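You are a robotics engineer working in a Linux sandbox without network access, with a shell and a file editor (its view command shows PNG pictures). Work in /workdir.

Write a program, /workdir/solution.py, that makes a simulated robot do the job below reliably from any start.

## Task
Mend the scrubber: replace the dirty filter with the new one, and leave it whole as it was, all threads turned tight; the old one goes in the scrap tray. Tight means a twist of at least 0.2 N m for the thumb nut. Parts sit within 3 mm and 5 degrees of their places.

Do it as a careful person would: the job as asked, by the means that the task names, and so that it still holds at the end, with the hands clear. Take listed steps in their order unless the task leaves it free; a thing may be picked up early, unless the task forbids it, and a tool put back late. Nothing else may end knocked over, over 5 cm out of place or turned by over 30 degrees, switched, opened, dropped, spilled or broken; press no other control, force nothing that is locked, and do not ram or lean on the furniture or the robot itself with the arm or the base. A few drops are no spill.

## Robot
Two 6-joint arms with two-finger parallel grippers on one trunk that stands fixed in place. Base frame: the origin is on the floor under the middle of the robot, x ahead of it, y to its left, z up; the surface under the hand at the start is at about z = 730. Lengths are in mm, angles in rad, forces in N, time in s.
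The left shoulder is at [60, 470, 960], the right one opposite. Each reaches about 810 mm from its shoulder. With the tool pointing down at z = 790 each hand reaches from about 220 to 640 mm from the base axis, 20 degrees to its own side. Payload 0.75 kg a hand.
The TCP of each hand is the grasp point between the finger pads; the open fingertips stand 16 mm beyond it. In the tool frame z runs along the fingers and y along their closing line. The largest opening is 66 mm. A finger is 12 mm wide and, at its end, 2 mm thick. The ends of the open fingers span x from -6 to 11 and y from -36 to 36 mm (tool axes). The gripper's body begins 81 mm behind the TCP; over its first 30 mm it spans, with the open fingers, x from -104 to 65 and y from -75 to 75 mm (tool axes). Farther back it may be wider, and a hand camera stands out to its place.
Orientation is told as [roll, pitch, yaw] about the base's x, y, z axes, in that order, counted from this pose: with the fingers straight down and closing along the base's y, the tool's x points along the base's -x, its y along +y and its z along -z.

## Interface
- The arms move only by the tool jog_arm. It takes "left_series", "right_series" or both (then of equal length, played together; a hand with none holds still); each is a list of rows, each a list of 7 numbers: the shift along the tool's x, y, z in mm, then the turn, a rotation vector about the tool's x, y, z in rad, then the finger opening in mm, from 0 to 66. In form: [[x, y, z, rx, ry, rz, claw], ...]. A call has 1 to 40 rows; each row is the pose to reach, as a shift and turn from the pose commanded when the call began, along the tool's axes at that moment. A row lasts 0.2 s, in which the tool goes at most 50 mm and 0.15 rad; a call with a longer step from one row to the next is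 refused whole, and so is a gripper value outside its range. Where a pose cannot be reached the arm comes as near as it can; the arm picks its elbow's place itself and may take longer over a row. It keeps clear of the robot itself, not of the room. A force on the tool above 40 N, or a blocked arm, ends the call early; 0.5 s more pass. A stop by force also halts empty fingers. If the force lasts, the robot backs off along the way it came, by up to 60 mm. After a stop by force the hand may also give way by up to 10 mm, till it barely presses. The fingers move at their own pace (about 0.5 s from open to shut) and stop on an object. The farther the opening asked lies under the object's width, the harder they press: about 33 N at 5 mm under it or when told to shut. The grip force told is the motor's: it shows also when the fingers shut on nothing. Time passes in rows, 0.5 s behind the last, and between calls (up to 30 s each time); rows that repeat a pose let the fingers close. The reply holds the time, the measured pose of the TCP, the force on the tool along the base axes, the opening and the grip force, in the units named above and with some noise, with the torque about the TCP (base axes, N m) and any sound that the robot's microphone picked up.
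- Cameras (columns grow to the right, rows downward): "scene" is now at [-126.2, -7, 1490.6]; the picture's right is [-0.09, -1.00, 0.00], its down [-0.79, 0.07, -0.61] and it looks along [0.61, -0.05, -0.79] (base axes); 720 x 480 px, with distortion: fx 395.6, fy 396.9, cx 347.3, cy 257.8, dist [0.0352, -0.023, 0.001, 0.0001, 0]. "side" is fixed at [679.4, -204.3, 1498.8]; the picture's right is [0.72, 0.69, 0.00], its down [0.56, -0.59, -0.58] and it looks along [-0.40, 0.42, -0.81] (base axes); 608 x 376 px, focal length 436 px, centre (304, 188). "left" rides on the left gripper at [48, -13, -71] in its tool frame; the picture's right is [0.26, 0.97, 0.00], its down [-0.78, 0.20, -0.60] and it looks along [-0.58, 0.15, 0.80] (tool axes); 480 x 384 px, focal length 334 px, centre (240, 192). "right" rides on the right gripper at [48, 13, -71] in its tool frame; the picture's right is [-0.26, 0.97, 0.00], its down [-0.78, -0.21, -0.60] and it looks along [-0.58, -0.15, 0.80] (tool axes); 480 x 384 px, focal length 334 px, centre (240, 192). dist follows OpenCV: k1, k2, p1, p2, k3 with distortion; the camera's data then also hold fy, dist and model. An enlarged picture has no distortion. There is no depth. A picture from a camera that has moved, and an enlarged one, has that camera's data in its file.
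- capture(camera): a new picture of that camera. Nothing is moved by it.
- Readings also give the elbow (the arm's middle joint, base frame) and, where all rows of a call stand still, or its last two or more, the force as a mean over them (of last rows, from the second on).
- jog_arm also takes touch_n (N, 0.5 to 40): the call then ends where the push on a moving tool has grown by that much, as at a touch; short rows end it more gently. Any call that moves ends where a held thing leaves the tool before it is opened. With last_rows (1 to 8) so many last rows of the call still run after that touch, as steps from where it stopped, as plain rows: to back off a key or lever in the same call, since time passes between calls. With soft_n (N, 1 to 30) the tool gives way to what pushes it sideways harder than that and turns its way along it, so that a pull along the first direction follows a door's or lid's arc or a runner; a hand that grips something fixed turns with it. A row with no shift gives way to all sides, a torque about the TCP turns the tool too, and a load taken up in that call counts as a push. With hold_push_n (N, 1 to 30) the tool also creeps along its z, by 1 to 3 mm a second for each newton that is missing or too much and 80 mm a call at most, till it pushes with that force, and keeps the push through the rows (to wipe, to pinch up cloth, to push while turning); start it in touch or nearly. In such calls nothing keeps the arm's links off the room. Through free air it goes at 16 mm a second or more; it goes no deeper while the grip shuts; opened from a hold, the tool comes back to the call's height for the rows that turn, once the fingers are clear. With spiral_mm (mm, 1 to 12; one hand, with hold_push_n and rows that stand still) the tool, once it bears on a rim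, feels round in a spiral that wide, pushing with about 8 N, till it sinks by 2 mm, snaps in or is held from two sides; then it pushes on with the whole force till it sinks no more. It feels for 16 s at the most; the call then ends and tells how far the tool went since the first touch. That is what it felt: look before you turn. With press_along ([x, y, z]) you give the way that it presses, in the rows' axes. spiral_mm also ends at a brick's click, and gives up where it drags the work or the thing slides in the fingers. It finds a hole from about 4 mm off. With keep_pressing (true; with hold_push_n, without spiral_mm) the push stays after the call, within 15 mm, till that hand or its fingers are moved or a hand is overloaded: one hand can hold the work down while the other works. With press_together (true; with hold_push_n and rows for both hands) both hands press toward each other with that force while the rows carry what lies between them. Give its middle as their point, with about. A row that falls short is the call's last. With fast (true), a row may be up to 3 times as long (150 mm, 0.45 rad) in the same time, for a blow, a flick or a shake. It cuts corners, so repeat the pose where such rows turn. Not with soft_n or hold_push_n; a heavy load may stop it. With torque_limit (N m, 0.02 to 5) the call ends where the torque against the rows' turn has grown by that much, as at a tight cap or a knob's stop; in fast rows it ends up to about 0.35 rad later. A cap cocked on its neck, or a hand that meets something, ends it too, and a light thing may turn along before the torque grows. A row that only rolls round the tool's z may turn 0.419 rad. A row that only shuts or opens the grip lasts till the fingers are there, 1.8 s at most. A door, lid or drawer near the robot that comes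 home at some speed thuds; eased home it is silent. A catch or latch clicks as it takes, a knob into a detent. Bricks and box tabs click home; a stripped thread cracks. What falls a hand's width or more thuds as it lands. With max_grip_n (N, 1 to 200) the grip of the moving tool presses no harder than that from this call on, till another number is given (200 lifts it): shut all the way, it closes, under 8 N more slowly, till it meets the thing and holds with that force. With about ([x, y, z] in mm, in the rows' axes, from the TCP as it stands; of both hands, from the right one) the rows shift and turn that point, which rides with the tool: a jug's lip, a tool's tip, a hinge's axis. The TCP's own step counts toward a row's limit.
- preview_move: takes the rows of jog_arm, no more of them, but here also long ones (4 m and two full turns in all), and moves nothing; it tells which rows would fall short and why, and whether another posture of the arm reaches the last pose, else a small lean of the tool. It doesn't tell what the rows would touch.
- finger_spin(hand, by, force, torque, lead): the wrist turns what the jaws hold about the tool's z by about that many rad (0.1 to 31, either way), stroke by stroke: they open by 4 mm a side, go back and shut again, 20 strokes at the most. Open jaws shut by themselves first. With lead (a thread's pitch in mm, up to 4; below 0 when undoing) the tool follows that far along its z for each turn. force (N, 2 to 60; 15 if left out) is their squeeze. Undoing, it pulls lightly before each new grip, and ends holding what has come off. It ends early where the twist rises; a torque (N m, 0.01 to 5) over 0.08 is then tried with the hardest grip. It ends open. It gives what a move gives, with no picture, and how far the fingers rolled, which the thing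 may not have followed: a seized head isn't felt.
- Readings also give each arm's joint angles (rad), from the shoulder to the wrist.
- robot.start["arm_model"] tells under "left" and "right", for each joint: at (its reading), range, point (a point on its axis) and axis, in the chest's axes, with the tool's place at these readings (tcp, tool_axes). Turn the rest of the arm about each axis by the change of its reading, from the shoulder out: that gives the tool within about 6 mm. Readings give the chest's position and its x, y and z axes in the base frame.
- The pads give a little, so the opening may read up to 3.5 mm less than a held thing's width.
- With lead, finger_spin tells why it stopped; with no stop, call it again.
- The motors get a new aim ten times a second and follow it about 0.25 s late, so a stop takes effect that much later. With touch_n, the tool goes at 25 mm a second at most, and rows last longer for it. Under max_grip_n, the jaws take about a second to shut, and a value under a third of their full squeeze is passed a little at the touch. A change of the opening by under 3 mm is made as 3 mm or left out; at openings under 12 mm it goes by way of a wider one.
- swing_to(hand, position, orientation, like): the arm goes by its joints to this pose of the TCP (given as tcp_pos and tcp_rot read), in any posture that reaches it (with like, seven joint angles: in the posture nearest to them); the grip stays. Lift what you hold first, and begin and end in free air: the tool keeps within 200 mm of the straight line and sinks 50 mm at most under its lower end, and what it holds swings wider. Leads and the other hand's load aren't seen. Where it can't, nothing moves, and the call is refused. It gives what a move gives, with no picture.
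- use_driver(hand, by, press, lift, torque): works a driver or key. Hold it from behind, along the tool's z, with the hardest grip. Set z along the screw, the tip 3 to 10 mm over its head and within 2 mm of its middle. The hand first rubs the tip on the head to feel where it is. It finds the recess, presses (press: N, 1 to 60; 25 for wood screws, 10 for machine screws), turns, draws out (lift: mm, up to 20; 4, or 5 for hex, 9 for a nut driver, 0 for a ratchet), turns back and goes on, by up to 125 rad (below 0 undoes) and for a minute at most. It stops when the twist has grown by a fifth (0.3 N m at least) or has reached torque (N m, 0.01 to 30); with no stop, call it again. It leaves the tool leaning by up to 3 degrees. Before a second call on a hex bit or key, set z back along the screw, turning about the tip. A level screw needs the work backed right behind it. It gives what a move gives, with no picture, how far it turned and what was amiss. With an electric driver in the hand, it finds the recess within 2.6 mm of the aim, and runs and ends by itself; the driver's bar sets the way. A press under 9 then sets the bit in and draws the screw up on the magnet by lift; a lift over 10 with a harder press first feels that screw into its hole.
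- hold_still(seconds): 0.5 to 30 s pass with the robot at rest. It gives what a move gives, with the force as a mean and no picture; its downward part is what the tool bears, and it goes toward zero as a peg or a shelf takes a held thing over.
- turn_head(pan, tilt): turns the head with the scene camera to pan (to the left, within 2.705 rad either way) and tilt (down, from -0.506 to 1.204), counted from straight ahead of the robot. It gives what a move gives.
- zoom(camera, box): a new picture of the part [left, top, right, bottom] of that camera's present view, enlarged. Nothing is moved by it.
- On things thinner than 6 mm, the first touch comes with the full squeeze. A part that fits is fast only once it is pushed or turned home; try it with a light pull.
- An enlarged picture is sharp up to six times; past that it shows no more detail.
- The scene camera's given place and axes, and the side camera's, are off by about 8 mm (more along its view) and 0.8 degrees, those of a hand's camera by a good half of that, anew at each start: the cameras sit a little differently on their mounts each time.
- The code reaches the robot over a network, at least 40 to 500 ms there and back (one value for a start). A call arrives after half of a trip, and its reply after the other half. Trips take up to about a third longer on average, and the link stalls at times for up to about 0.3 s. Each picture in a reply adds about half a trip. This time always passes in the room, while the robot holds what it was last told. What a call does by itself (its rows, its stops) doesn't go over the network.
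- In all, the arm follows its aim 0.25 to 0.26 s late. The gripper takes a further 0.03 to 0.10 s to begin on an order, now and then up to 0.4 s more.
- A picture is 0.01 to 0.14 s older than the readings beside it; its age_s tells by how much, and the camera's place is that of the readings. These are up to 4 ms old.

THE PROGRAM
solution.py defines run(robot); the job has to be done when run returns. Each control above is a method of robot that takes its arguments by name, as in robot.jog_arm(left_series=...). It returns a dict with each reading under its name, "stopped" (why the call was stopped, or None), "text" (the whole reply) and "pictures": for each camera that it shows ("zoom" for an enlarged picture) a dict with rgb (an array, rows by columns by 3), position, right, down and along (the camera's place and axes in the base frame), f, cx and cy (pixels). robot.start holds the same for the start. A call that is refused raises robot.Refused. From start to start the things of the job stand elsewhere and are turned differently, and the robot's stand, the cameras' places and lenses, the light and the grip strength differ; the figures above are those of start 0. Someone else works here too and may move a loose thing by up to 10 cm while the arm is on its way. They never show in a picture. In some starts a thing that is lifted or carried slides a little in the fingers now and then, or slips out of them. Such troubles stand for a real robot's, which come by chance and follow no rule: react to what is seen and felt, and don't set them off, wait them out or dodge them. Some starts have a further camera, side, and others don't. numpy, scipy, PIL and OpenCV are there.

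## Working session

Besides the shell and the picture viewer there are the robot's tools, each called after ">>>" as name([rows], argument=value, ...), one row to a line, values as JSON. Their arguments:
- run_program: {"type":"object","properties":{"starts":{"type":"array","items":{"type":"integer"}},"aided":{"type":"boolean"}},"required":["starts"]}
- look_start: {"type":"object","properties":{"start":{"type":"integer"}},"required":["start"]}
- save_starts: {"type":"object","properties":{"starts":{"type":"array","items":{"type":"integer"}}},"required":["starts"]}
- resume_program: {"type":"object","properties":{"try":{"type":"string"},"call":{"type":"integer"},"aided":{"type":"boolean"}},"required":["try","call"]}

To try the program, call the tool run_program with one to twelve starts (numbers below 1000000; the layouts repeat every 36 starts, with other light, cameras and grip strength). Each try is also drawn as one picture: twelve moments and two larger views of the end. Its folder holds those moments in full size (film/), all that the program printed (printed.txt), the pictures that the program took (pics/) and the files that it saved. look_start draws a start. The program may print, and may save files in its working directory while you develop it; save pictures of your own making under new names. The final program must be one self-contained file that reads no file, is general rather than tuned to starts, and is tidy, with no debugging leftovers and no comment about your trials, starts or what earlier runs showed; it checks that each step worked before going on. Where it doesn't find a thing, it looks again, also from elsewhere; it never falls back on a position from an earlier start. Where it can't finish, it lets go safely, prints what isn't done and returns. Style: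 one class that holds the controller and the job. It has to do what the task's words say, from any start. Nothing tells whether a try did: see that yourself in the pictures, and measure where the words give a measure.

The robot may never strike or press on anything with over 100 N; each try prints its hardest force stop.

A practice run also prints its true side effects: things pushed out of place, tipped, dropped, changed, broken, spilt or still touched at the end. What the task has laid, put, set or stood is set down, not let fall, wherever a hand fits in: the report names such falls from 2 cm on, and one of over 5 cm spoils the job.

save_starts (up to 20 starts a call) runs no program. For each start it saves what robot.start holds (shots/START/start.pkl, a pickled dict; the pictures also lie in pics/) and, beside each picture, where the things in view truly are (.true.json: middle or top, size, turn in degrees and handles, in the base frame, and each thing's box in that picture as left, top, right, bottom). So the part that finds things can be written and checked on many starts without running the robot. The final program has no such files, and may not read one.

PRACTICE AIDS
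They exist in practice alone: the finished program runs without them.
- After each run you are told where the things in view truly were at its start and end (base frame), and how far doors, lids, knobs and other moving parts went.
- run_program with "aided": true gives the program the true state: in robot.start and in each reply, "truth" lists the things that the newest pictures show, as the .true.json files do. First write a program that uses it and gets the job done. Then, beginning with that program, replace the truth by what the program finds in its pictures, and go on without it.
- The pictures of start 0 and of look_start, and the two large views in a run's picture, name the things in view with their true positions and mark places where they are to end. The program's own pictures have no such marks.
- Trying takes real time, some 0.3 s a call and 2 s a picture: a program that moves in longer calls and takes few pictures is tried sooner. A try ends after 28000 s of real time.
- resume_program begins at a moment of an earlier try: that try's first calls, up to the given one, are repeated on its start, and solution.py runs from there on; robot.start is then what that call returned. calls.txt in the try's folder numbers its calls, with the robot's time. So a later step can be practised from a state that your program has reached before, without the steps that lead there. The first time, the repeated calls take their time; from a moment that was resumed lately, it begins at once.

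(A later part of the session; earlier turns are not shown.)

```bash
cd /workdir/dev; cat tr.sh; ./tr.sh 030_start142 135 205 200
```

```text
#!/bin/bash
# tr.sh run from to : trace lines between call numbers
awk -v a=$2 -v b=$3 '{ if ($1 ~ /^[0-9]+$/) c=$1; if (c>=a && c<=b) print }' /workdir/runs/$1*/trace.txt | sed 's/  */ /g; s/\[ /[/g; s/ \]/]/g' | cut -c1-${4:-170}
136 t229 sight left True #52 0.62 [2.6 -0.3 -0.2 -2.8 -0.8 0.8] s16 [423.4 38.8 740.] -90.7 [2 -6 8 -26 44 -1] 
139 t235 settle 3 True [0.9 -1.6 -0.8 0.3 0.2 0.]
140 t235 sight left True #53 0.62 [-0.1 0.4 0.1 0.1 -0.1 0.1] s1 [423.3 39.2 740.] -90.6 [2 -7 10 -26 43 -1] 
141 t235 sight left True #54 0.64 [0.1 0.1 0. 0.1 -0.1 0.] s0 [423.2 39.3 740.] -90.6 [2 -7 12 -25 43 -1] 
141 t235 rise -1.13 exp 0.00 #55 0.47 [0.1 -0.2 -1.1 -0. -0.1 0.]
144 t239 settle 2 True [0.1 -0.7 -1.6 -0.6 -0.5 -0.]
146 t240 roll J7 -2.749 gap 24.6 33.2 F [-7.7, 9.4, -0.4] M -0.01 [420.7 4.4 850.7]
150 t244 roll J7 -2.749 gap 24.6 32.6 F [-7.6, 10.4, -0.4] M 0.02 [420.8 4.1 848.3]
152 t246 TRUE nut 430,-1,829,-40,0
152 t246 roll J7 -1.862 gap 24.6 32.5 F [3.3, -3.5, 8.0] M -0.06 [420.7 1.4 848.]
155 t249 lift 1 3.3
157 t250 sight left True #56 0.65 [0.1 -0.7 0.2 -0. 0.2 0.] s2 [423.1 38.9 740.] -90.6 [1 -6 9 -25 43 -2] 
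157 t250 rise 0.7 exp 0.14 #57 0.43 [-0.2 0. 0.6 0. -0.1 -0.]
159 t252 settle 1 True [-0.2 1.2 1.9 -0.6 -0.4 0.2]
161 t255 roll J7 -2.750 gap 25.4 8.1 F [1.1, -1.9, 4.1] M 0.03 [423.5 2.7 846.3]
162 t258 TRUE nut 430,-1,830,-87,0
162 t258 roll J7 2.742 gap 25.4 7.8 F [1.6, -2.4, 1.3] M -0.03 [424.4 3. 842.8]
165 t262 lift 2 2.6
167 t265 sight left False #59 0.67 [1.1 -5.8 2.3 -5.6 -0.6 -1.3] s18 [423.1 38.9 740.] -90.6 [1 -6 9 -25 43 -2] 
>>> Trying again: the scrubber has shifted.
169 t272 move [425. 1.7 915.1] [1.8 -1.9 -0.6 2.8 2.2 -0.1] [6.0, -6.9, 0.3]
171 t277 sight left True #63 0.60 [-3. -2.5 -0.4 -0.4 0.9 0.1] s4 [423.1 38.5 740.2] -90.5 [1 -3 2 -25 39 -1] 
171 t277 ===== 2 take off the right nut
173 t285 sight left False #65 0.57 [-0.5 -2.6 0.5 -3.3 0.7 -0.8] s10 [423.1 38.5 740.2] -90.5 [1 -3 2 -25 39 -1] 
175 t290 settle 2 True [0. -0.2 -1.3 0.7 0.3 0.]
176 t290 sight left False #67 0.67 [2.1 -6.9 -3.3 -5.2 -0.9 -0.7] s5 [423.1 38.5 740.2] -90.5 [1 -3 2 -25 39 -1] 
178 t298 sight left True #69 0.62 [-0.2 -0.3 -0.4 -0. 0.2 0.4] s1 [423. 38.3 740.2] -90.1 [1 -4 3 -24 38 -1] 
>>> Trying again: the scrubber has shifted.
180 t300 sight left True #71 0.61 [0.2 0.5 1.2 -0. 0. 0.] s3 [423.2 38.2 740.3] -90.1 [1 -3 4 -25 36 -1] 
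180 t300 ===== 2 take off the right nut
182 t307 sight left False #73 0.66 [2.1 -5.4 -1.8 -4.4 -0.8 -0.9] s8 [423.2 38.2 740.3] -90.1 [1 -3 4 -25 36 -1] 
184 t312 settle 2 True [0.5 -1.4 2.8 0.7 1. -0.3]
185 t312 sight left False #75 0.66 [4.1 -7.2 -3.6 -5.1 -2.4 -0.9] s5 [423.2 38.2 740.3] -90.1 [1 -3 4 -25 36 -1] 
187 t320 sight left True #77 0.61 [-0.2 -0.4 -0.4 -0. 0.1 -0.1] s0 [423.1 38. 740.3] -90.2 [1 -4 4 -24 36 -1] 
>>> Trying again: the scrubber has shifted.
189 t322 sight left True #79 0.62 [0. 0.1 -0.3 -0.1 0.1 -0.1] s0 [423.3 37.9 740.3] -90.2 [1 -4 4 -24 35 -1] 
189 t322 ===== 2 take off the right nut
191 t329 sight left True #81 0.57 [2.1 -3.3 -1.4 -3. -0.8 -0.8] s6 [424.1 37.6 740.3] -90.0 [2 -2 3 -26 39 -1] 
193 t334 settle 2 True [0.7 -0.2 -0.5 1.2 0.8 -0.]
194 t334 sight left False #83 0.66 [1.7 -8.4 -4.4 -5.4 -1.5 -1.] s5 [424.1 37.6 740.3] -90.0 [2 -2 3 -26 39 -1] 
196 t342 sight left True #85 0.61 [-1.7 -1.3 -1.2 -0.1 0.3 -0.1] s1 [424.1 37.5 740.3] -90.1 [1 -1 -2 -26 39 -1] 
>>> Trying again: the scrubber has shifted.
198 t344 sight left True #87 0.61 [0.2 -0.1 -0.2 -0. 0. -0.1] s0 [424.1 37.4 740.3] -90.2 [1 -1 -2 -26 38 -1] 
198 t344 ===== 2 take off the right nut
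200 t351 sight left True #89 0.53 [1.6 -2.8 -1.3 -2.3 -0.8 -0.6] s6 [424.5 37.4 740.3] -90.6 [1 -1 -2 -27 41 -2] 
202 t356 settle 2 True [1.9 -0.8 1.4 0.8 0.7 0.2]
203 t356 sight left False #91 0.67 [0.6 -6.9 -3. -4.6 -0.8 -0.5] s2 [424.5 37.4 740.3] -90.6 [1 -1 -2 -27 41 -2] 
205 t364 sight left True #93 0.63 [-1.1 -0.6 -0.2 0. 0.1 0.4] s1 [424.5 37.5 740.3] -90.2 [1 1 -6 -27 42 -2] 
>>> Trying again: the scrubber has shifted.
```

```bash
cd /workdir/dev; cat dbg.py; python dbg.py 030_start142 58 59 66 67
```

```text
from lib import *
import pickle,glob
np.set_printoptions(precision=2,suppress=True,linewidth=200)
def draw(p,pose,edges,good=None,sc=1,im=None,gam=0.7):
    if im is None: im=cv2.resize(np.uint8(255*(p['rgb'][...,::-1]/255.)**gam),None,fx=sc,fy=sc,interpolation=cv2.INTER_CUBIC)
    for i,q in enumerate(pixels(p,apply(pose,edges[:,:3]))):
        if abs(q).max()<5000: cv2.circle(im,tuple(int(v) for v in np.round((q+.5)*sc-.5)),1,(0,255,0) if good is None or len(good)!=len(edges) or good[i]>.5 else (255,0,255),-1)
    return im
def rectify(p,pose,z=0,s=8,a=56,b=36,gam=0.7):
    X,Y=np.meshgrid(np.arange(-a,a,1/s),np.arange(b,-b,-1/s))
    u=pixels(p,apply(pose,np.stack([X,Y,z+0*X],-1))).astype(np.float32)
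    return np.uint8(255*(cv2.remap(np.ascontiguousarray(p['rgb'][...,::-1]),u,None,cv2.INTER_CUBIC)/255.)**gam)
def sheet(ims,cols=4,name='/tmp/a.png',size=None):
    size=size or ims[0].shape[1::-1]
    ims=[cv2.resize(i,size,interpolation=cv2.INTER_AREA) for i in ims]; ims+=[ims[0]*0]*(-len(ims)%cols)
    cv2.imwrite(name,np.vstack([np.hstack(ims[r:r+cols]) for r in range(0,len(ims),cols)]))
def log(run): return pickle.load(open(glob.glob('/workdir/runs/%s*/log.pkl'%run)[0],'rb'))
def fits(run): return [l[1] for l in log(run) if l[0]=='fit']
def show(run,ids,cols=3,sc=1.3,name='/tmp/a.png'):
    F=fits(run); ims=[]
    for i in ids:
        f=F[i]; im=draw(withrgb(run,f),f['fit']['pose'],f['fit']['edges'],f['fit']['good'],sc); cv2.putText(im,'#%d %.2f'%(i,f['fit']['share']),(5,20),0,.7,(0,255,255),2); ims.append(im)
    sheet(ims,cols,name)
import functools,os
@functools.lru_cache(None)
def picmap(run):
    d=glob.glob('/workdir/runs/%s*'%run)[0]
    files=sorted([g for g in glob.glob(d+'/pics/*.png') if not os.path.basename(g).startswith('000')],key=lambda g:int(os.path.basename(g).split('_')[0]))
    L=[l for l in log(run) if l[0]!='fit']
    first=min([l[1]['call'] for l in log(run) if l[0]=='fit' ][:1])
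    calls=[i+1 for i,l in enumerate(L) if l[0] in('capture','zoom')]
    off=first-[c for c in calls][0] if first>20 else 0
    return [c+off for c in calls],files[-len(calls):]
def withrgb(run,f):
    calls,files=picmap(run)
    g=[files[max(i for i,c in enumerate(calls) if c<=f['call'])]]
    p=dict(f['pic'],rgb=np.ascontiguousarray(cv2.imread(g[0])[...,::-1]))
    if 'mask' in p: p['mask']=np.unpackbits(p['mask'])[:p['rgb'].shape[0]*p['rgb'].shape[1]].reshape(p['rgb'].shape[:2])>0
    return p
def crop(run,ids,sc=4,half=75,cols=3,name='/tmp/a.png'):
    F=fits(run); ims=[]
    for i in ids:
        f=F[i]; p=withrgb(run,f); im=draw(p,f['fit']['pose'],f['fit']['edges'],f['fit']['good'],sc)
        c=(pixels(p,apply(f['fit']['pose'],[0,0,8]))*sc).astype(int); h=half*sc
        im=cv2.copyMakeBorder(im,h,h,h,h,0)[c[1]:c[1]+2*h,c[0]:c[0]+2*h].copy()
        cv2.putText(im,'#%d %.2f'%(i,f['fit']['share']),(5,20),0,.7,(0,255,255),2); ims.append(im)
    sheet(ims,cols,name)
if __name__=='__main__':
    import sys; ids=[int(a) for a in sys.argv[2:]]; show(sys.argv[1],ids,3 if len(ids)>4 else 2,1.2 if len(ids)>4 else 1.6)
```

View /tmp/a.png

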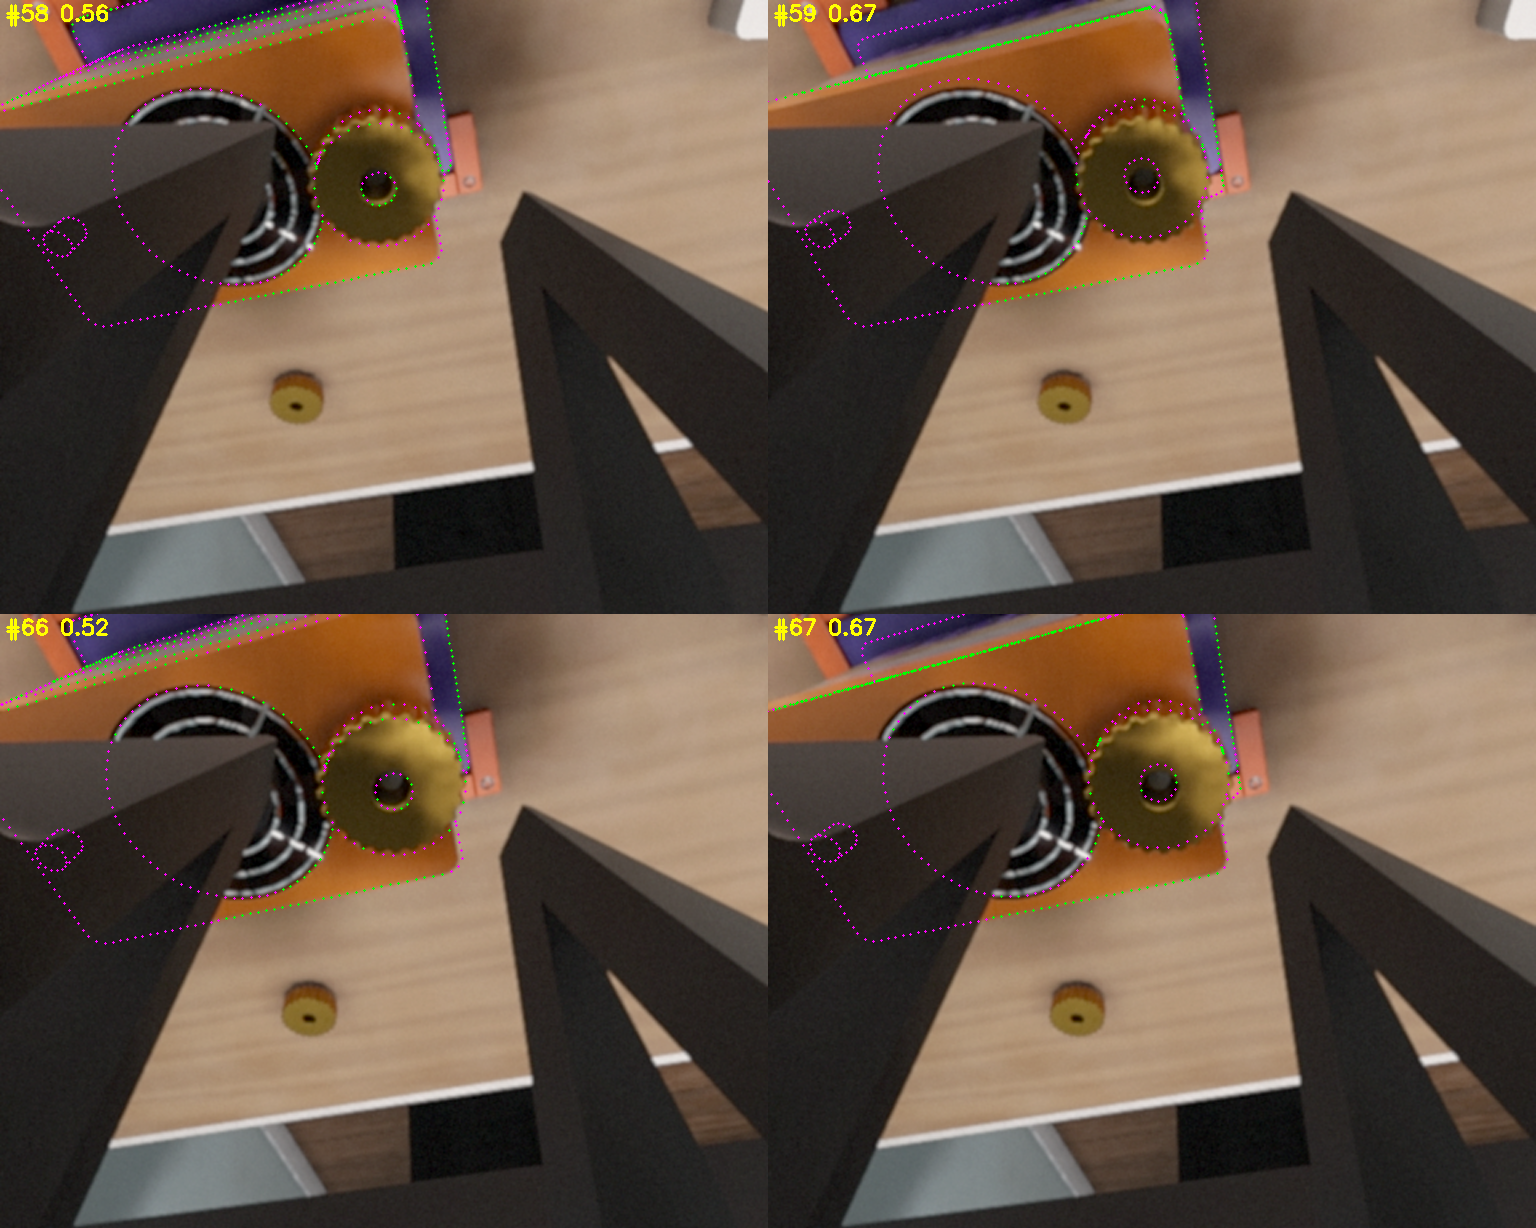

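```bash
cd /workdir/dev; ./tr.sh 030_start151 195 262 190; echo ...; ./tr.sh 030_start151 340 385 190
```

```text
195 t295 roll J7 -2.744 gap 25.1 9.5 F [-7.3, 9.0, -0.3] M 0.0 [424.7 3.1 846.7]
196 t299 TRUE nut 429,0,833,169,0
196 t299 roll J7 2.733 gap 25.2 9.5 F [-6.6, 9.2, -4.5] M -0.01 [425.8 3.5 846.9]
198 t301 lift 1 1.8
200 t304 sight left True #52 0.66 [0.1 -0. 0. 0.4 -0.2 -0.2] s4 [425.8 37.4 738.8] -90.2 [26 16 -19 -83 31 -74] 
200 t304 rise 1.75 exp 2.76 #53 0.56 [0.1 0.4 -1. -0.2 -0.1 0.]
205 t311 settle 4 True [0.3 0.7 1.6 0.8 0.6 0.]
207 t314 roll J7 -2.744 gap 25.2 9.0 F [-3.5, 4.6, -0.5] M 0.02 [425. 2. 842.4]
208 t317 TRUE nut 430,-1,833,122,0
208 t317 roll J7 2.740 gap 25.2 8.7 F [-5.3, 5.4, -5.0] M -0.04 [425.9 2.1 843.6]
211 t321 lift 2 -1.4
213 t324 sight left True #54 0.63 [0.3 0.2 -0.1 0.1 -0.2 0.] s1 [425.7 37.4 738.8] -90.2 [26 15 -18 -83 32 -74] 
213 t324 rise 3.49 exp 3.63 #55 0.59 [0.3 0.7 -0.1 -0. -0.1 -0.]
216 t328 settle 2 True [-0.5 -0.1 -0.4 0.7 0.6 -0.]
218 t331 roll J7 -2.745 gap 25.2 9.1 F [0.4, -1.1, -0.2] M -0.01 [424.4 3.1 843.2]
219 t335 TRUE base 431,28,793,-85,7; fan 428,32,822,-84,7; cart 430,29,803,-84,7; old 431,27,783,-84,7; nut 431,-3,845,77,7
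219 t335 roll J7 2.741 gap 25.2 9.3 F [-4.5, 6.4, -0.8] M -0.06 [427. 2.5 855.]
220 t336 TRUE base 433,26,789,-85,4; fan 433,28,819,-85,4; cart 433,27,800,-85,4; old 434,26,780,-85,4; nut 435,-7,840,76,4
221 t337 lift 1 2.2
223 t340 sight left False #56 0.70 [11.4 4.5 3.8 0.5 -3.5 5.1] s590 [425.7 37.4 738.8] -90.2 [26 15 -18 -83 32 -74] 
>>> Trying again: the scrubber has shifted.
225 t346 move [427.1 2.5 906.3] [1.8 -1.9 0.7 1.4 1.1 0.3] [-0.5, -0.3, -2.0]
229 t357 settle 1 True [0.8 1.2 -1.2 0.2 0. -0.]
230 t360 move [428.1 50.7 782.8] [-0.1 0. -1.5 -0. 0.1 0.5] [0.9, -0.5, 2.4]
231 t362 settle 1 True [0.6 0.2 0.5 0.1 -0.1 0.2]
232 t363 roll J7 -0.589 gap 53.4 33.2 F [-0.2, 1.5, 6.8] M -0.08 [427.5 50.5 778.4]
234 t366 TRUE base 435,23,803,-84,5; fan 434,25,833,-84,5; cart 435,24,814,-84,5; old 436,23,794,-84,5; nut 437,-9,854,77,5
234 t366 lift 2 0.2
235 t367 TRUE base 429,34,805,-90,7; fan 426,36,835,-90,7; cart 428,35,816,-90,7; old 430,33,796,-90,7; nut 424,2,856,71,7
235 t367 settle 1 True [-0.6 -0.4 -1.3 -0.1 -0.2 0.]
236 t368 TRUE base 429,32,805,-91,8; fan 425,34,834,-90,8; cart 428,33,815,-90,8; old 430,31,795,-90,8; nut 423,0,855,71,8
237 t369 TRUE base 430,32,803,-90,8; fan 427,34,832,-90,8; nut 425,0,854,71,8
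237 t369 settle 2 True [0.3 0.3 -2.2 0.2 -0.2 -0.1]
238 t370 TRUE cart 430,32,814,-90,8; old 432,31,794,-90,8
239 t373 TRUE base 430,34,793,-90,7; fan 427,36,822,-90,7; cart 429,34,804,-90,7; old 431,33,784,-90,7; nut 425,1,844,71,7
239 t373 dab [-1.1 0.1 -0.2 0.2 0. -0.] [-2.4, 2.3, 2.9] h -63.1
240 t375 TRUE base 425,38,794,-90,8; fan 421,41,823,-90,8; cart 423,39,804,-90,8; old 426,37,785,-90,8; nut 419,7,845,71,8
240 t375 move press [422.6 62.3 783.2] [-4.3 3.6 -5.3 1. 1. 0.2] [6.9, -6.4, -2.1]
242 t377 TRUE base 430,37,788,-90,3; fan 430,39,818,-90,3; cart 430,38,799,-90,3; old 430,37,779,-90,3; nut 430,3,839,71,3
243 t381 move [422.2 61.4 885.2] [0.5 1.2 -2.1 0.3 0.3 0.1] [-1.3, 0.2, -3.2]
247 t392 settle 1 True [-1.3 -0.4 -2. 0.4 0.3 0.2]
248 t396 move [425.5 62.3 779.9] [0.5 -1.2 1.1 -0.4 -0.2 -0.2] [-0.4, -0.3, 1.4]
249 t397 settle 1 True [0.6 0. -0.7 -0.1 -0.1 0.2]
250 t398 roll J7 -0.691 gap 53.4 33.2 F [-0.2, 2.1, 5.5] M -0.01 [425.9 61.1 779.5]
251 t400 TRUE base 430,34,793,-90,4; fan 429,37,823,-90,4; cart 429,35,804,-90,4; old 430,34,784,-90,4; nut 430,1,844,72,4
252 t401 TRUE base 431,33,802,-90,4; fan 430,36,831,-90,4; cart 430,34,812,-90,4; old 431,33,792,-90,4; nut 430,0,853,72,4
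252 t401 lift 2 -0.3
253 t402 TRUE base 431,34,803,-90,7; fan 427,37,833,-90,7; cart 429,36,814,-90,7; old 431,34,794,-90,7; nut 426,2,854,72,7
254 t403 TRUE base 428,36,803,-89,6; fan 425,38,833,-89,6; cart 427,37,814,-89,6; old 429,36,794,-89,6; nut 424,3,854,72,6
255 t404 TRUE base 429,34,804,-90,7; cart 428,35,815,-89,7; old 430,34,795,-90,7
255 t404 settle 3 True [-0. -0.6 -0. -0.2 0.1 -0.1]
256 t406 TRUE base 431,31,804,-90,8; fan 428,34,834,-90,8; cart 430,32,815,-90,8; old 432,30,795,-90,8; nut 426,-1,856,71,8
257 t407 TRUE fan 426,35,833,-90,8; cart 428,33,814,-90,8; old 431,32,794,-90,8
258 t408 TRUE base 431,32,802,-90,8; fan 428,35,831,-90,8; cart 430,33,813,-90,8; nut 426,0,853,72,8
258 t408 settle 3 True [-0.7 0.6 -1.5 0.3 0.2 0.1]
260 t410 TRUE old 433,32,793,-90,8
...
340 t545 TRUE base 426,37,795,-90,9; fan 421,39,824,-90,10; cart 424,38,805,-90,10; old 427,36,786,-90,10; nut 419,6,846,71,9
340 t545 move press [423.4 60.6 786.4] [-5.2 5.6 -6.5 1.2 1.2 0.1] [6.8, -8.1, -3.5]
342 t547 TRUE base 431,32,791,-90,0; fan 432,32,821,-90,0; cart 432,32,802,-90,0; old 432,32,782,-90,0; nut 431,-4,840,71,0
343 t551 move [424.2 57.6 891.3] [-0.7 2.6 -4.8 0.7 0.6 -0.] [-0.6, 0.5, -2.2]
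347 t558 settle 1 True [-0.8 0.9 -0.4 0.1 0.2 -0.1]
348 t561 move [424.4 58.5 780.4] [3.8 -1.7 4.3 -0.6 -0.4 -0.] [-6.2, 6.5, 0.2]
350 t564 settle 2 True [0.2 -1. 2.6 0. 0.1 -0.3]
351 t565 roll J7 -0.667 gap 53.4 33.1 F [-1.8, 3.9, 1.7] M -0.05 [428.4 57.5 780.]
352 t567 TRUE base 432,30,796,-91,1; fan 432,30,826,-91,1; cart 433,30,807,-91,1; old 433,30,787,-90,1; nut 431,-5,845,70,1
353 t568 TRUE base 433,28,805,-91,2; fan 433,28,835,-91,2; cart 434,28,816,-91,2; old 434,28,796,-90,2; nut 432,-7,854,70,2
353 t568 lift 2 -0.9
354 t569 TRUE base 429,32,806,-91,8; fan 427,34,836,-91,8; cart 429,33,817,-91,8; old 430,32,798,-91,8; nut 423,0,857,70,8
355 t570 TRUE base 427,35,806,-91,7; fan 425,37,836,-90,7; cart 427,36,817,-90,7; old 428,35,797,-90,7; nut 422,3,857,71,7
356 t572 TRUE base 430,33,807,-91,8; fan 428,35,837,-90,8; cart 430,34,818,-90,8; old 432,33,798,-90,8; nut 424,1,858,71,8
357 t573 TRUE base 429,35,806,-91,8; fan 427,37,836,-90,7; old 430,34,797,-90,7
357 t573 settle 4 True [-0.6 -0.6 -1.8 -0. 0.2 -0.2]
358 t574 TRUE base 430,31,807,-91,8; fan 427,34,837,-90,8; cart 429,32,818,-90,8; old 431,31,798,-90,8
359 t575 TRUE base 430,33,803,-91,8; fan 427,35,833,-91,8; cart 429,33,814,-91,8; old 431,32,794,-90,8; nut 424,1,854,71,8
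359 t575 settle 2 True [0.5 -0.2 -2.4 -0.1 0. 0.1]
362 t579 settle 2 True [0.2 -0.4 0.5 -0.2 0.1 0.2]
363 t581 TRUE base 429,32,793,-91,8; fan 426,34,823,-91,8; cart 428,33,804,-91,8; old 430,32,784,-90,8; nut 423,0,844,71,8
363 t581 dab [-0.1 1.9 -0.1 0.4 0.2 0.1] [-3.4, 3.5, 4.7] h -65.0
364 t584 TRUE base 424,38,794,-91,9; fan 421,40,824,-91,8; cart 423,38,805,-91,8; old 425,37,785,-90,8; nut 418,6,845,71,9
364 t584 move press [422. 61.7 781.1] [-3.5 4.8 -5. 1.1 0.7 -0.] [5.9, -8.0, -1.7]
366 t586 TRUE base 429,36,789,-92,3; fan 430,37,818,-92,3; cart 430,36,799,-92,3; old 429,35,779,-92,3; nut 428,2,839,69,3
367 t590 move [421.4 61.4 880.7] [0.5 0.2 0.2 0.3 -0. -0.1] [-0.9, -0.1, -3.8]
>>> Trying again: the scrubber is not seen on its seat.
374 t601 settle 4 True [1. 0.7 2.4 0.2 -0.1 -0.2]
375 t604 move [426.7 60.5 779.4] [-0.4 -0.3 1.4 -0.2 0.1 0.4] [-2.7, 2.8, 1.7]
376 t606 roll J7 -0.740 gap 53.4 33.2 F [-1.0, 0.8, 5.9] M -0.02 [426.2 59.4 779.4]
377 t607 TRUE base 429,34,790,-92,4; fan 429,36,820,-92,4; cart 429,35,801,-92,4; old 429,33,781,-92,4; nut 428,1,841,69,4
378 t608 TRUE base 431,31,804,-92,4; fan 431,33,834,-92,4; cart 431,32,815,-92,4; old 431,31,795,-92,4; nut 429,-1,855,69,4
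378 t608 lift 2 0.8
379 t610 TRUE base 431,31,809,-90,8; fan 428,34,838,-91,8; cart 430,32,819,-91,8; old 432,31,800,-91,8; nut 425,0,860,71,8
380 t611 TRUE base 428,34,805,-90,7; fan 425,36,835,-90,7; cart 427,34,816,-90,7; old 428,33,796,-90,7; nut 423,1,856,72,7
382 t613 TRUE base 430,33,805,-90,8; fan 427,35,835,-90,8; cart 429,34,816,-90,8; old 431,32,796,-90,8; nut 425,1,856,71,8
382 t613 settle 4 True [-1. -0.2 0.1 0.1 0.3 0.]
383 t615 TRUE fan 427,35,833,-90,8
383 t615 settle 1 True [0.3 -1.5 -2.6 -0.5 -0.3 0.]
384 t616 TRUE base 431,30,804,-90,8; fan 428,33,834,-90,8; cart 430,31,815,-90,8; old 432,29,795,-90,8; nut 425,-1,856,71,8
385 t618 TRUE base 429,32,794,-90,7; fan 427,35,824,-90,7; cart 428,33,805,-90,7; old 430,31,785,-90,7; nut 424,0,845,71,7
385 t618 dab [-0.3 0.6 -0.9 0.1 -0.1 0.1] [-0.8, 0.9, -1.7] h -60.9
```

```bash
cd /workdir/dev; ./tr.sh 030_start151 835 905 190
```

```text
836 t1299 settle 2 True [0.3 -0.1 2.3 0.3 0. -0.4]
837 t1299 look left right nut True #183 0.51 [-0.5 0.3 -0.7 -0.1 -0. 0.] [334.8 66.1 739.3] y-45 t0.0
838 t1302 move [337.9 65. 762.7] [-2.3 0.3 -0.6 0.1 0.3 0.2] [-2.0, 3.0, 2.6]
841 t1305 settle 3 True [-0.1 0.3 -0.4 -0.2 -0. -0.3]
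842 t1306 roll J7 0.271 gap 24.7 33.2 F [-2.5, 4.0, 4.2] M 0.03 [335.9 64.8 761.5]
843 t1308 TRUE nut 336,65,759,-33,0
843 t1308 move [334.7 64.2 774.9] [1.1 0.5 1.6 0. -0.1 0.4] [2.9, -3.3, -2.8]
844 t1308 hold right nut True #184 0.54 [-0.7 0.1 0.7 -0. 0.5 0.] [-2.3 0.3 0.3 -0.2 0.4 -0.3]
845 t1314 TRUE nut 426,2,864,113,1
846 t1314 hold right nut True #185 0.61 [0.2 -0. -0.3 -0.1 -0.4 0.] [-2.1 0.3 -0. -0.3 0. -0.3]
846 t1314 sight left True #186 0.72 [2.6 1.8 0.7 0.8 -1.3 0.3] s19 [425.8 38.3 739.9] -91.0 [27 2 8 -85 15 -76] [33.9 -2.9 32.9]
847 t1316 TRUE nut 430,-2,851,113,2
848 t1317 TRUE nut 429,0,849,113,1
848 t1317 settle 2 True [0.6 -0.9 2.1 0.8 0.7 -0.2]
849 t1317 hold right nut True #187 0.59 [0.1 0. -0.4 -0. 0.7 0.] [-2.1 0.3 -0.4 -0.3 0.7 -0.3]
849 t1317 sight left True #188 0.73 [-0.1 0.1 -1.8 0.5 -0.7 0.3] s16 [424.6 39.9 740.1] -90.8 [27 -4 17 -85 16 -75] [35.8 -0.3 18.4]
850 t1319 TRUE nut 427,-1,850,113,1
851 t1320 TRUE nut 428,-4,851,113,1
852 t1322 TRUE nut 425,-2,846,113,1
852 t1322 settle 3 True [0.8 -0. 0.2 -0.2 -0.2 0.1]
853 t1322 TRUE nut 424,-2,849,113,1
855 t1325 settle 2 True [1.3 -0. -4. -0.3 -0.1 0.]
856 t1327 TRUE nut 425,-1,838,113,1
856 t1327 dab [0.7 -0.3 0.5 -0.2 -0.3 -0.] [-7.6, 7.7, 2.3] h 7.5
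857 t1327 hold right nut True #189 0.52 [-0.2 0. 0.1 0. 0.8 -0.] [-2.3 0.3 -0.3 -0.3 1.5 -0.3]
857 t1327 sight left True #190 0.73 [0.1 0.2 -0.4 0.4 -0.5 0.1] s7 [423.9 40.8 740.3] -90.7 [27 -8 23 -85 16 -74] [36.9 -4.7 7.7]
858 t1329 TRUE nut 425,-1,844,113,1
858 t1329 lift 1 -1.7
859 t1330 TRUE nut 431,-2,846,113,1
859 t1330 settle 1 True [-0.9 1.1 -0.9 0.2 0.3 -0.1]
860 t1331 TRUE nut 431,-2,839,113,1
861 t1332 TRUE nut 432,-3,843,113,2
862 t1334 TRUE nut 430,-1,838,113,1
863 t1335 TRUE nut 429,0,844,113,1
863 t1335 settle 3 True [0.7 -0.6 -0.4 0. 0. 0.2]
864 t1337 TRUE nut 429,0,837,113,1
864 t1337 dab [-0.1 0.7 1. 0.3 0.3 0.2] [-0.1, 0.9, 1.0] h 7.0
865 t1337 hold right nut True #191 0.53 [0.1 0. 0. 0.2 -0.2 0.] [-2.4 0.3 0. -0.1 1.3 -0.3]
865 t1337 sight left True #192 0.71 [-0. 0.2 -0.7 0.3 -0.5 0.] s7 [423.4 41.5 740.3] -90.7 [27 -10 27 -85 17 -74] [36.9 0.1 7.3]
866 t1339 TRUE nut 430,-2,846,113,1
866 t1339 lift 1 1.4
867 t1340 TRUE nut 430,-2,843,113,1
868 t1342 TRUE nut 429,0,835,113,0
868 t1342 dab [-0.3 0.9 2.4 -0. -0. 0.2] [-6.2, 7.2, -0.4] h 5.6
869 t1342 hold right nut True #193 0.58 [0.1 0.1 0. 0.4 0.3 0.] [-2.3 0.3 0. 0.3 1.5 -0.3]
869 t1342 sight left True #194 0.70 [-0.2 -0.3 -0.5 0.2 -0.4 0.3] s5 [422.9 42.1 740.4] -90.5 [28 -12 29 -86 17 -74] [37.1 0.4 5.8]
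870 t1344 TRUE nut 429,0,835,28,0
870 t1344 roll J7 1.269 gap 24.7 33.4 F [-2.7, 1.9, 2.0] M 0.03 [424.5 6.3 851.9]
873 t1347 lift 1 -0.3
875 t1349 sight left True #195 0.64 [-0.2 0. -0.2 0. -0.2 0.1] s1 [422.8 42.5 740.4] -90.5 [28 -12 30 -86 18 -74] 
875 t1349 rise 4.97 exp 5.77 #196 0.57 [0.5 0.3 -0.8 0. 0.1 0.]
878 t1353 settle 2 True [0.3 0.3 0. 0. -0.1 -0.]
880 t1355 roll J7 2.749 gap 25.0 9.2 F [-2.7, 3.0, 1.5] M 0.0 [422.9 6.5 857.2]
884 t1360 settle 2 True [-0.4 0.3 0.6 0.2 0.1 -0.1]
886 t1362 roll J7 2.745 gap 24.9 9.3 F [3.3, -5.0, -0.1] M -0.03 [422.4 7.9 846.1]
887 t1366 TRUE base 420,-32,792,73,6; fan 421,-35,822,73,6; cart 421,-33,803,72,6; new 421,-31,783,-107,6; nut 410,-70,833,-89,6 432,-2,845,76,6
887 t1366 roll J7 -2.733 gap 25.3 10.8 F [0.7, 0.1, 1.0] M 0.05 [423.6 5.3 856.3]
888 t1367 TRUE fan 419,-35,821,72,6; cart 419,-33,802,72,6; nut 408,-70,832,-89,6 430,-2,844,75,6
888 t1367 lift 0 -1.9
890 t1370 sight left False #197 0.22 [-11.8 2.6 0.4 0.1 -0.5 -0.5] s277 [422.8 42.5 740.4] -90.5 [28 -12 30 -86 18 -74] 
>>> Trying again: the scrubber has shifted.
892 t1376 move [425.8 3.9 901.] [-1.5 1.1 -4.5 1.8 1.5 -0.4] [0.3, -0.2, -3.6]
894 t1382 sight left False #200 0.15 [-9.5 -12.8 9.7 1.7 -1.2 0.2] s199 [422.8 42.5 740.4] -90.5 [28 -12 30 -86 18 -74] 
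896 t1387 sight left False #202 0.17 [-1.1 -0.4 6.8 0.6 0.8 3.8] s26 [422.8 42.5 740.4] -90.5 [28 -12 30 -86 18 -74] 
898 t1394 sight left False #204 0.18 [-2.8 -2.4 -1.2 -0.5 -0.7 2.1] s8 [422.8 42.5 740.4] -90.5 [28 -12 30 -86 18 -74] 
900 t1400 sight left False #206 0.35 [64.5 -9.9 -6.3 2.7 -0.4 -17.9] s235 [422.8 42.5 740.4] -90.5 [28 -12 30 -86 18 -74] 
902 t1405 sight left False #208 0.17 [-0.7 1.2 4.6 1.1 0.6 5.] s18 [422.8 42.5 740.4] -90.5 [28 -12 30 -86 18 -74] 
904 t1413 sight left False #210 0.65 [60.6 -12. 4.9 -1.6 6.6 -17.2] s644 [422.8 42.5 740.4] -90.5 [28 -12 30 -86 18 -74] 
>>> Trying again: the scrubber is not seen on its seat.
```

```bash
cd /workdir/dev; cat raw.py; python raw.py 030_start151 876 889; python raw.py 030_start151 203 221;  ./tr.sh 030_start148 175 262 190
```

```text
from dbg import *
import sys
run,a,b=sys.argv[1],int(sys.argv[2]),int(sys.argv[3]); off=int(sys.argv[4]) if len(sys.argv)>4 else 0
L=[l for l in log(run) if l[0]!='fit']
for i,(n,arg,r) in enumerate(L,1+off):
    if a<=i<=b and n=='jog_arm':
        h='left' if 'left_series' in arg else 'right'; rows=arg[h+'_series']
        extra=[l for l in r['text'].split('\n') if not l.startswith(('left_','right_','time','chest','head','left joints','right joints'))]
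        print(i,len(rows),np.round(rows[-1][:3],1),np.round(np.array(rows[-1][3:6])*1000),'q',r[h+'_joint angles'],r[h+'_tcp_pos'],r[h+'_wrist_force'],' | '.join(extra)[:200])
876 1 [-2.9 -0.2 14.5] [ -8. -19.  -2.] q [0.878, 1.021, 0.0, 0.557, 0.086, 1.497, 2.749] [429.8, -2.7, 865.3] [1.7, -2.4, 0.3] 
877 3 [-4.4  0.7 13.5] [-12. -26.  -1.] q [0.878, 1.026, 0.0, 0.559, 0.087, 1.499, 2.749] [428.8, -2.1, 861.6] [-6.6, 6.7, -1.1] 
878 3 [-2.9  0.3  6.7] [ -6. -16.  -0.] q [0.878, 1.042, 0.0, 0.553, 0.087, 1.51, 2.749] [427.0, -0.2, 853.5] [2.6, -4.0, 1.6] 
879 1 [ 1.3 -0.  -5.9] [4. 9. 1.] q [0.878, 1.038, 0.0, 0.539, 0.086, 1.522, 2.749] [427.7, -0.4, 859.7] [-8.1, 8.8, -0.7] 
880 1 [0. 0. 0.] [0. 0. 0.] q [0.878, 1.04, 0.0, 0.536, 0.087, 1.524, 2.749] [427.7, -0.7, 859.7] [-2.7, 3.0, 1.5] 
881 1 [0. 0. 0.] [0. 0. 0.] q [0.878, 1.04, 0.0, 0.536, 0.089, 1.522, 2.749] [427.6, -0.9, 859.7] [-3.1, 4.0, 0.9] 
882 1 [ 0.7  0.  -2. ] [0. 3. 0.] q [0.878, 1.042, 0.0, 0.541, 0.087, 1.517, 2.749] [428.1, -0.7, 857.4] [3.4, -4.4, 1.5] 
883 3 [-3.1  0.5  8.9] [ -7. -19.  -0.] q [0.878, 1.045, 0.0, 0.574, 0.089, 1.504, 2.749] [424.3, 2.8, 845.7] [-5.6, 6.5, -1.4] 
884 3 [  8.6  -1.2 -29.5] [26. 59.  5.] q [0.878, 1.038, 0.0, 0.565, 0.087, 1.499, 2.749] [427.6, 0.0, 852.9] [0.6, 1.0, -2.9] 
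885 1 [-4.5  0.2 17.6] [-11. -28.  -2.] q [0.878, 1.04, 0.0, 0.579, 0.087, 1.482, 2.749] [427.3, 0.0, 846.5] [6.6, -8.5, -0.8] 
886 1 [0. 0. 0.] [0. 0. 0.] q [0.878, 1.038, 0.0, 0.576, 0.086, 1.489, 2.745] [427.3, 0.6, 848.6] [3.3, -5.0, -0.1] 
887 14 [0. 0. 0.] [   0.    0. -788.] q [0.88, 1.042, 0.0, 0.538, 0.084, 1.515, -2.733] [428.5, -1.9, 858.9] [0.7, 0.1, 1.0] 
888 1 [0. 0. 0.] [0. 0. 0.] q [0.88, 1.04, 0.0, 0.539, 0.084, 1.511, -2.749] [428.9, -2.1, 858.8] [-1.9, -0.2, -0.7] 
889 14 [0. 0. 0.] [  0.   0. 785.] q [0.88, 1.04, 0.0, 0.539, 0.084, 1.51, 2.737] [429.1, -2.1, 858.9] [-4.2, 5.9, -0.5] 
203 3 [0.1 1.9 5. ] [-7. -1. -0.] q [0.881, 1.04, 0.0, 0.555, 0.082, 1.492, -2.745] [428.1, -3.3, 854.5] [-0.9, 1.5, 1.0] 
204 3 [-2.8 -1.3  2.2] [  6. -15.  -1.] q [0.883, 1.04, 0.0, 0.569, 0.084, 1.499, -2.744] [424.8, -0.8, 849.9] [-7.2, 9.1, -1.2] 
205 3 [ 2.5  0.6 -0. ] [-4. 12.  0.] q [0.883, 1.042, 0.0, 0.571, 0.084, 1.485, -2.744] [426.5, -2.7, 849.2] [-7.7, 9.5, -0.5] 
206 1 [ 1.   0.9 -5.4] [-4.  8.  1.] q [0.883, 1.044, 0.0, 0.569, 0.084, 1.48, -2.744] [427.1, -3.2, 848.6] [3.7, -4.8, 1.2] 
207 1 [0. 0. 0.] [0. 0. 0.] q [0.883, 1.042, 0.0, 0.576, 0.08, 1.48, -2.744] [427.1, -1.8, 846.8] [-3.5, 4.6, -0.5] 
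208 14 [0. 0. 0.] [  0.   0. 790.] q [0.881, 1.047, 0.0, 0.562, 0.084, 1.489, 2.74] [428.1, -1.7, 848.0] [-5.3, 5.4, -5.0] 
209 1 [0. 0. 0.] [0. 0. 0.] q [0.881, 1.047, 0.0, 0.553, 0.084, 1.492, 2.745] [427.8, -3.0, 850.5] [-5.6, 8.2, 0.2] 
210 3 [  5.4  -0.2 -23.2] [15. 36.  3.] q [0.881, 1.038, 0.0, 0.553, 0.084, 1.496, 2.745] [428.1, -3.3, 855.6] [-1.5, 0.6, -2.3] 
211 3 [ 1. -0. -4.] [3. 6. 1.] q [0.881, 1.035, 0.0, 0.55, 0.086, 1.497, 2.745] [428.2, -3.8, 858.3] [-0.3, 1.1, -3.4] 
212 14 [0. 0. 0.] [   0.    0. -788.] q [0.883, 1.031, 0.0, 0.55, 0.086, 1.492, -2.744] [429.0, -5.3, 861.6] [7.6, -9.6, -0.8] 
214 1 [-2.9 -2.7 15.7] [ 10. -24.  -2.] q [0.883, 1.031, 0.0, 0.567, 0.086, 1.482, -2.745] [427.7, -4.2, 855.9] [5.7, -6.9, -0.1] 
215 3 [-0.4 -4.4  8.3] [  9. -12.  -6.] q [0.883, 1.031, 0.0, 0.571, 0.084, 1.478, -2.745] [428.5, -3.8, 854.5] [1.7, -2.5, 1.0] 
216 3 [-1.8 -0.7 -0. ] [ 4. -9. -0.] q [0.881, 1.04, 0.0, 0.562, 0.082, 1.494, -2.745] [427.5, -2.0, 852.1] [4.0, -5.6, 1.2] 
217 1 [ 1.   1.  -5.9] [-4.  9.  1.] q [0.881, 1.042, 0.0, 0.565, 0.08, 1.492, -2.745] [427.5, -1.3, 850.8] [5.4, -6.8, -0.9] 
218 1 [0. 0. 0.] [0. 0. 0.] q [0.883, 1.04, 0.0, 0.578, 0.082, 1.484, -2.745] [426.7, -0.9, 847.7] [0.4, -1.1, -0.2] 
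219 14 [0. 0. 0.] [  0.   0. 788.] q [0.88, 1.037, 0.0, 0.546, 0.082, 1.508, 2.742] [429.3, -1.5, 859.6] [-4.5, 6.4, -0.8] 
220 1 [0. 0. 0.] [0. 0. 0.] q [0.88, 1.037, 0.0, 0.56, 0.082, 1.497, 2.745] [428.8, -0.9, 854.0] [-4.6, 5.9, -1.6] 
221 3 [  5.6  -0.1 -25.8] [17. 40.  4.] q [0.88, 1.025, 0.0, 0.559, 0.082, 1.499, 2.745] [429.6, -2.1, 862.8] [0.6, -1.2, -2.4] 
177 t264 settle 2 True [-0.1 -0.7 -1.2 1.5 1.1 0.1]
179 t267 roll J7 -2.747 gap 25.3 8.4 F [-4.8, 5.0, 0.2] M 0.01 [433.4 5.5 845.2]
180 t270 TRUE nut 430,-1,832,173,0
180 t270 roll J7 2.732 gap 25.3 7.9 F [2.1, -3.3, 1.2] M 0.02 [435.3 6. 845.2]
182 t272 lift 1 4.9
184 t276 sight left True #51 0.65 [-0. 0.5 -0.3 0.3 -0.1 0.1] s2 [434.9 40.2 739.3] -89.8 [23 4 0 -79 -26 10] 
184 t276 rise 2.18 exp 2.76 #52 0.49 [0.3 0.7 -0.6 -0.1 0. -0.]
186 t278 settle 1 True [0.7 -0.2 -0.8 1.8 1.3 -0.1]
188 t281 roll J7 -2.749 gap 25.3 7.9 F [-7.3, 9.5, 0.3] M 0.02 [434.5 4.3 851.]
189 t284 TRUE nut 429,0,834,125,1
189 t284 roll J7 2.737 gap 25.3 7.8 F [-6.7, 8.8, -1.0] M -0.02 [434. 4.9 850.3]
192 t288 lift 2 -0.3
194 t291 sight left False #54 0.68 [0.3 -10. 0.1 -7.7 -0. -0.3] s2 [434.9 40.2 739.3] -89.8 [23 4 0 -79 -26 10] 
>>> Trying again: the scrubber has shifted.
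196 t298 move [432.9 4. 898.9] [1.2 -1.2 -1.3 1.6 1.3 0.2] [-0.9, 1.7, -2.6]
198 t303 sight left True #57 0.62 [-0.4 -0.7 -0.3 0.1 -0. -0.3] s1 [434.7 40.3 739.1] -90.0 [22 5 -4 -79 -25 10] 
198 t303 ===== 2 take off the right nut
200 t310 sight left False #59 0.68 [0.4 -7.5 0.8 -6.1 -0.2 0.] s11 [434.7 40.3 739.1] -90.0 [22 5 -4 -79 -25 10] 
203 t316 settle 3 True [0.7 0.8 2. 2.1 1.6 0.1]
204 t316 sight left True #61 0.58 [0.6 -0.6 0.1 -0.3 -0.1 0.] s2 [434.7 40. 739.1] -90.0 [22 6 -4 -80 -26 10] 
205 t316 sight left True #63 0.55 [-0. 0.7 0.4 0.3 -0.1 0.] s3 [434.7 40.3 739.1] -90.0 [22 6 -3 -79 -25 10] 
205 t316 rise 2.94 exp 3.63 #64 0.50 [0.2 0.6 -0.7 -0.1 0. -0.]
209 t325 settle 3 True [1.1 -1.1 1.3 1. 0.7 0.]
211 t328 roll J7 -2.747 gap 25.3 7.8 F [1.7, -3.3, 0.8] M 0.05 [433.1 5.2 844.9]
212 t331 TRUE cart 428,36,797,-90,1; old 428,36,777,-90,1; nut 429,0,835,79,1
212 t331 roll J7 2.735 gap 25.0 9.5 F [-7.8, 10.0, -4.3] M 0.01 [433.7 6.6 847.1]
214 t333 lift 1 -1.9
216 t337 sight left True #66 0.58 [0. 0.4 -0. 0.3 -0.4 0.3] s5 [434.3 40.9 739.2] -89.8 [22 5 -1 -79 -24 10] 
216 t337 rise 2.27 exp 4.50 #67 0.48 [0.8 0.2 -2.2 -0.1 0.1 0.]
218 t341 settle 1 True [-0.5 -0.8 -3.2 1.4 1.1 -0.]
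220 t343 roll J7 -2.746 gap 25.3 8.2 F [-4.0, 4.5, 0.6] M -0.01 [432. 6.5 847.6]
221 t347 TRUE nut 429,-1,835,26,0
221 t347 roll J7 2.745 gap 25.3 8.4 F [2.9, -1.6, -0.3] M -0.07 [433.8 7.3 848.8]
223 t349 lift 1 -1.1
225 t352 sight left True #69 0.60 [0.2 -0.1 -0.1 0.3 -0.1 -0.2] s3 [433.9 41. 739.2] -90.0 [22 4 0 -79 -23 10] 
225 t352 rise 3.07 exp 4.94 #70 0.52 [0.6 -0.1 -1.9 -0.2 0.2 0.]
227 t357 settle 1 True [0.6 -0.6 -2. 1.2 1. 0.1]
229 t359 roll J7 -2.745 gap 25.3 9.1 F [-6.0, 6.8, 0.3] M -0.02 [431.1 6.8 846.9]
230 t363 TRUE cart 430,35,796,-90,0; old 430,35,776,-90,0; nut 426,-4,838,-53,3
230 t363 roll J7 2.163 gap 25.3 8.8 F [-1.9, 2.0, 0.0] M 0.0 [432. 5.3 849.6]
231 t364 TRUE nut 418,-9,836,-53,74
232 t365 TRUE nut 422,1,836,-63,62
232 t365 lift 1 -1.4
234 t368 sight left True #71 0.63 [-0.5 0.9 -0. -0.2 0.3 -0.2] s5 [434.7 40.9 739.2] -90.2 [23 5 -2 -78 -24 9] 
234 t368 rise 8.7 exp 5.65 #72 0.31 [-0.5 -0.8 3. 0.1 -0.1 0.]
237 t372 settle 2 True [-0.3 0.6 -1.4 1.5 1.1 0.]
239 t375 STOP row 1 (left hand): the held thing left the tool
239 t375 TRUE nut 416,8,832,-38,28
>>> Trying again: the left hand was stopped.
240 t377 TRUE nut 412,9,829,-27,0
240 t377 move [432.8 7.9 888.2] [0.7 -2.1 0.6 1.5 1.1 -0.1] [5.0, -6.4, -1.5]
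242 t383 sight left True #74 0.63 [-0.2 -0.6 -0.1 -0.4 0.5 -0.2] s5 [434.7 40.4 739.6] -90.3 [23 1 4 -79 -30 10] 
242 t383 ===== 2 take off the right nut
244 t389 sight left True #76 0.64 [-2.5 -5.4 0.3 -5.3 2.2 -0.3] s3 [435.3 39.9 739.8] -90.4 [23 1 3 -79 -29 11] 
245 t393 settle 1 True [1.7 0.1 2.1 2.4 1.5 0.1]
246 t393 sight left True #77 0.61 [-0.1 -0.3 -0.2 -0.2 0.5 -0.] s4 [435.5 39.2 739.9] -90.4 [23 1 2 -78 -30 11] 
247 t393 sight left True #78 0.61 [-0.1 0. 0. -0.1 0.3 -0.] s2 [435.7 38.8 739.9] -90.4 [23 1 1 -78 -31 11] 
247 t393 rise -0.95 exp 6.00 #79 0.31 [-0.5 2.2 -7. -0.2 -0.1 -0.]
249 t396 settle 1 True [-0.2 0.4 -3. 2.2 1.8 -0.]
251 t399 roll J7 -2.750 gap 0.0 0.0 F [1.6, 0.0, 0.5] M -0.02 [435.6 1.9 853.]
>>> Trying again: the fingers did not close on the right nut.
252 t402 move [436. 2. 894.9] [-0.4 -0.2 -1.9 1.9 1.5 0.] [8.3, -10.0, 1.3]
254 t407 sight left True #81 0.63 [-0.4 -0.5 0.6 -0.1 0.1 0.1] s1 [435.7 38.7 740.] -90.3 [23 3 0 -78 -32 11] 
254 t407 ===== 2 take off the right nut
256 t414 sight left True #82 0.61 [0.2 0.4 -0.2 -0. 0.1 -0.1] s0 [435.9 38.6 740.1] -90.4 [23 2 0 -78 -32 12] 
257 t416 settle 1 True [0.1 0.3 -0.5 3. 2.4 0.2]
258 t416 sight left True #83 0.62 [-0.2 0. -0. -0.1 0.2 -0.] s1 [436.1 38.3 740.2] -90.4 [23 2 0 -77 -32 12] 
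259 t416 sight left True #84 0.62 [-0. -0. -0. -0. 0.1 -0.] s0 [436.1 38.2 740.2] -90.4 [23 2 0 -77 -33 12] 
259 t416 rise None exp 6.00 #85 0.18 [-0.3 1.1 -4. -0.1 -0.1 -0.]
>>> Trying again: the right nut is not on its stud.
261 t420 move [433. 2.3 904.9] [2.3 -0.1 1.1 1.1 0.7 0.1] [-0.9, 0.6, -3.0]
261 t420 ===== 2 take off the right nut
```

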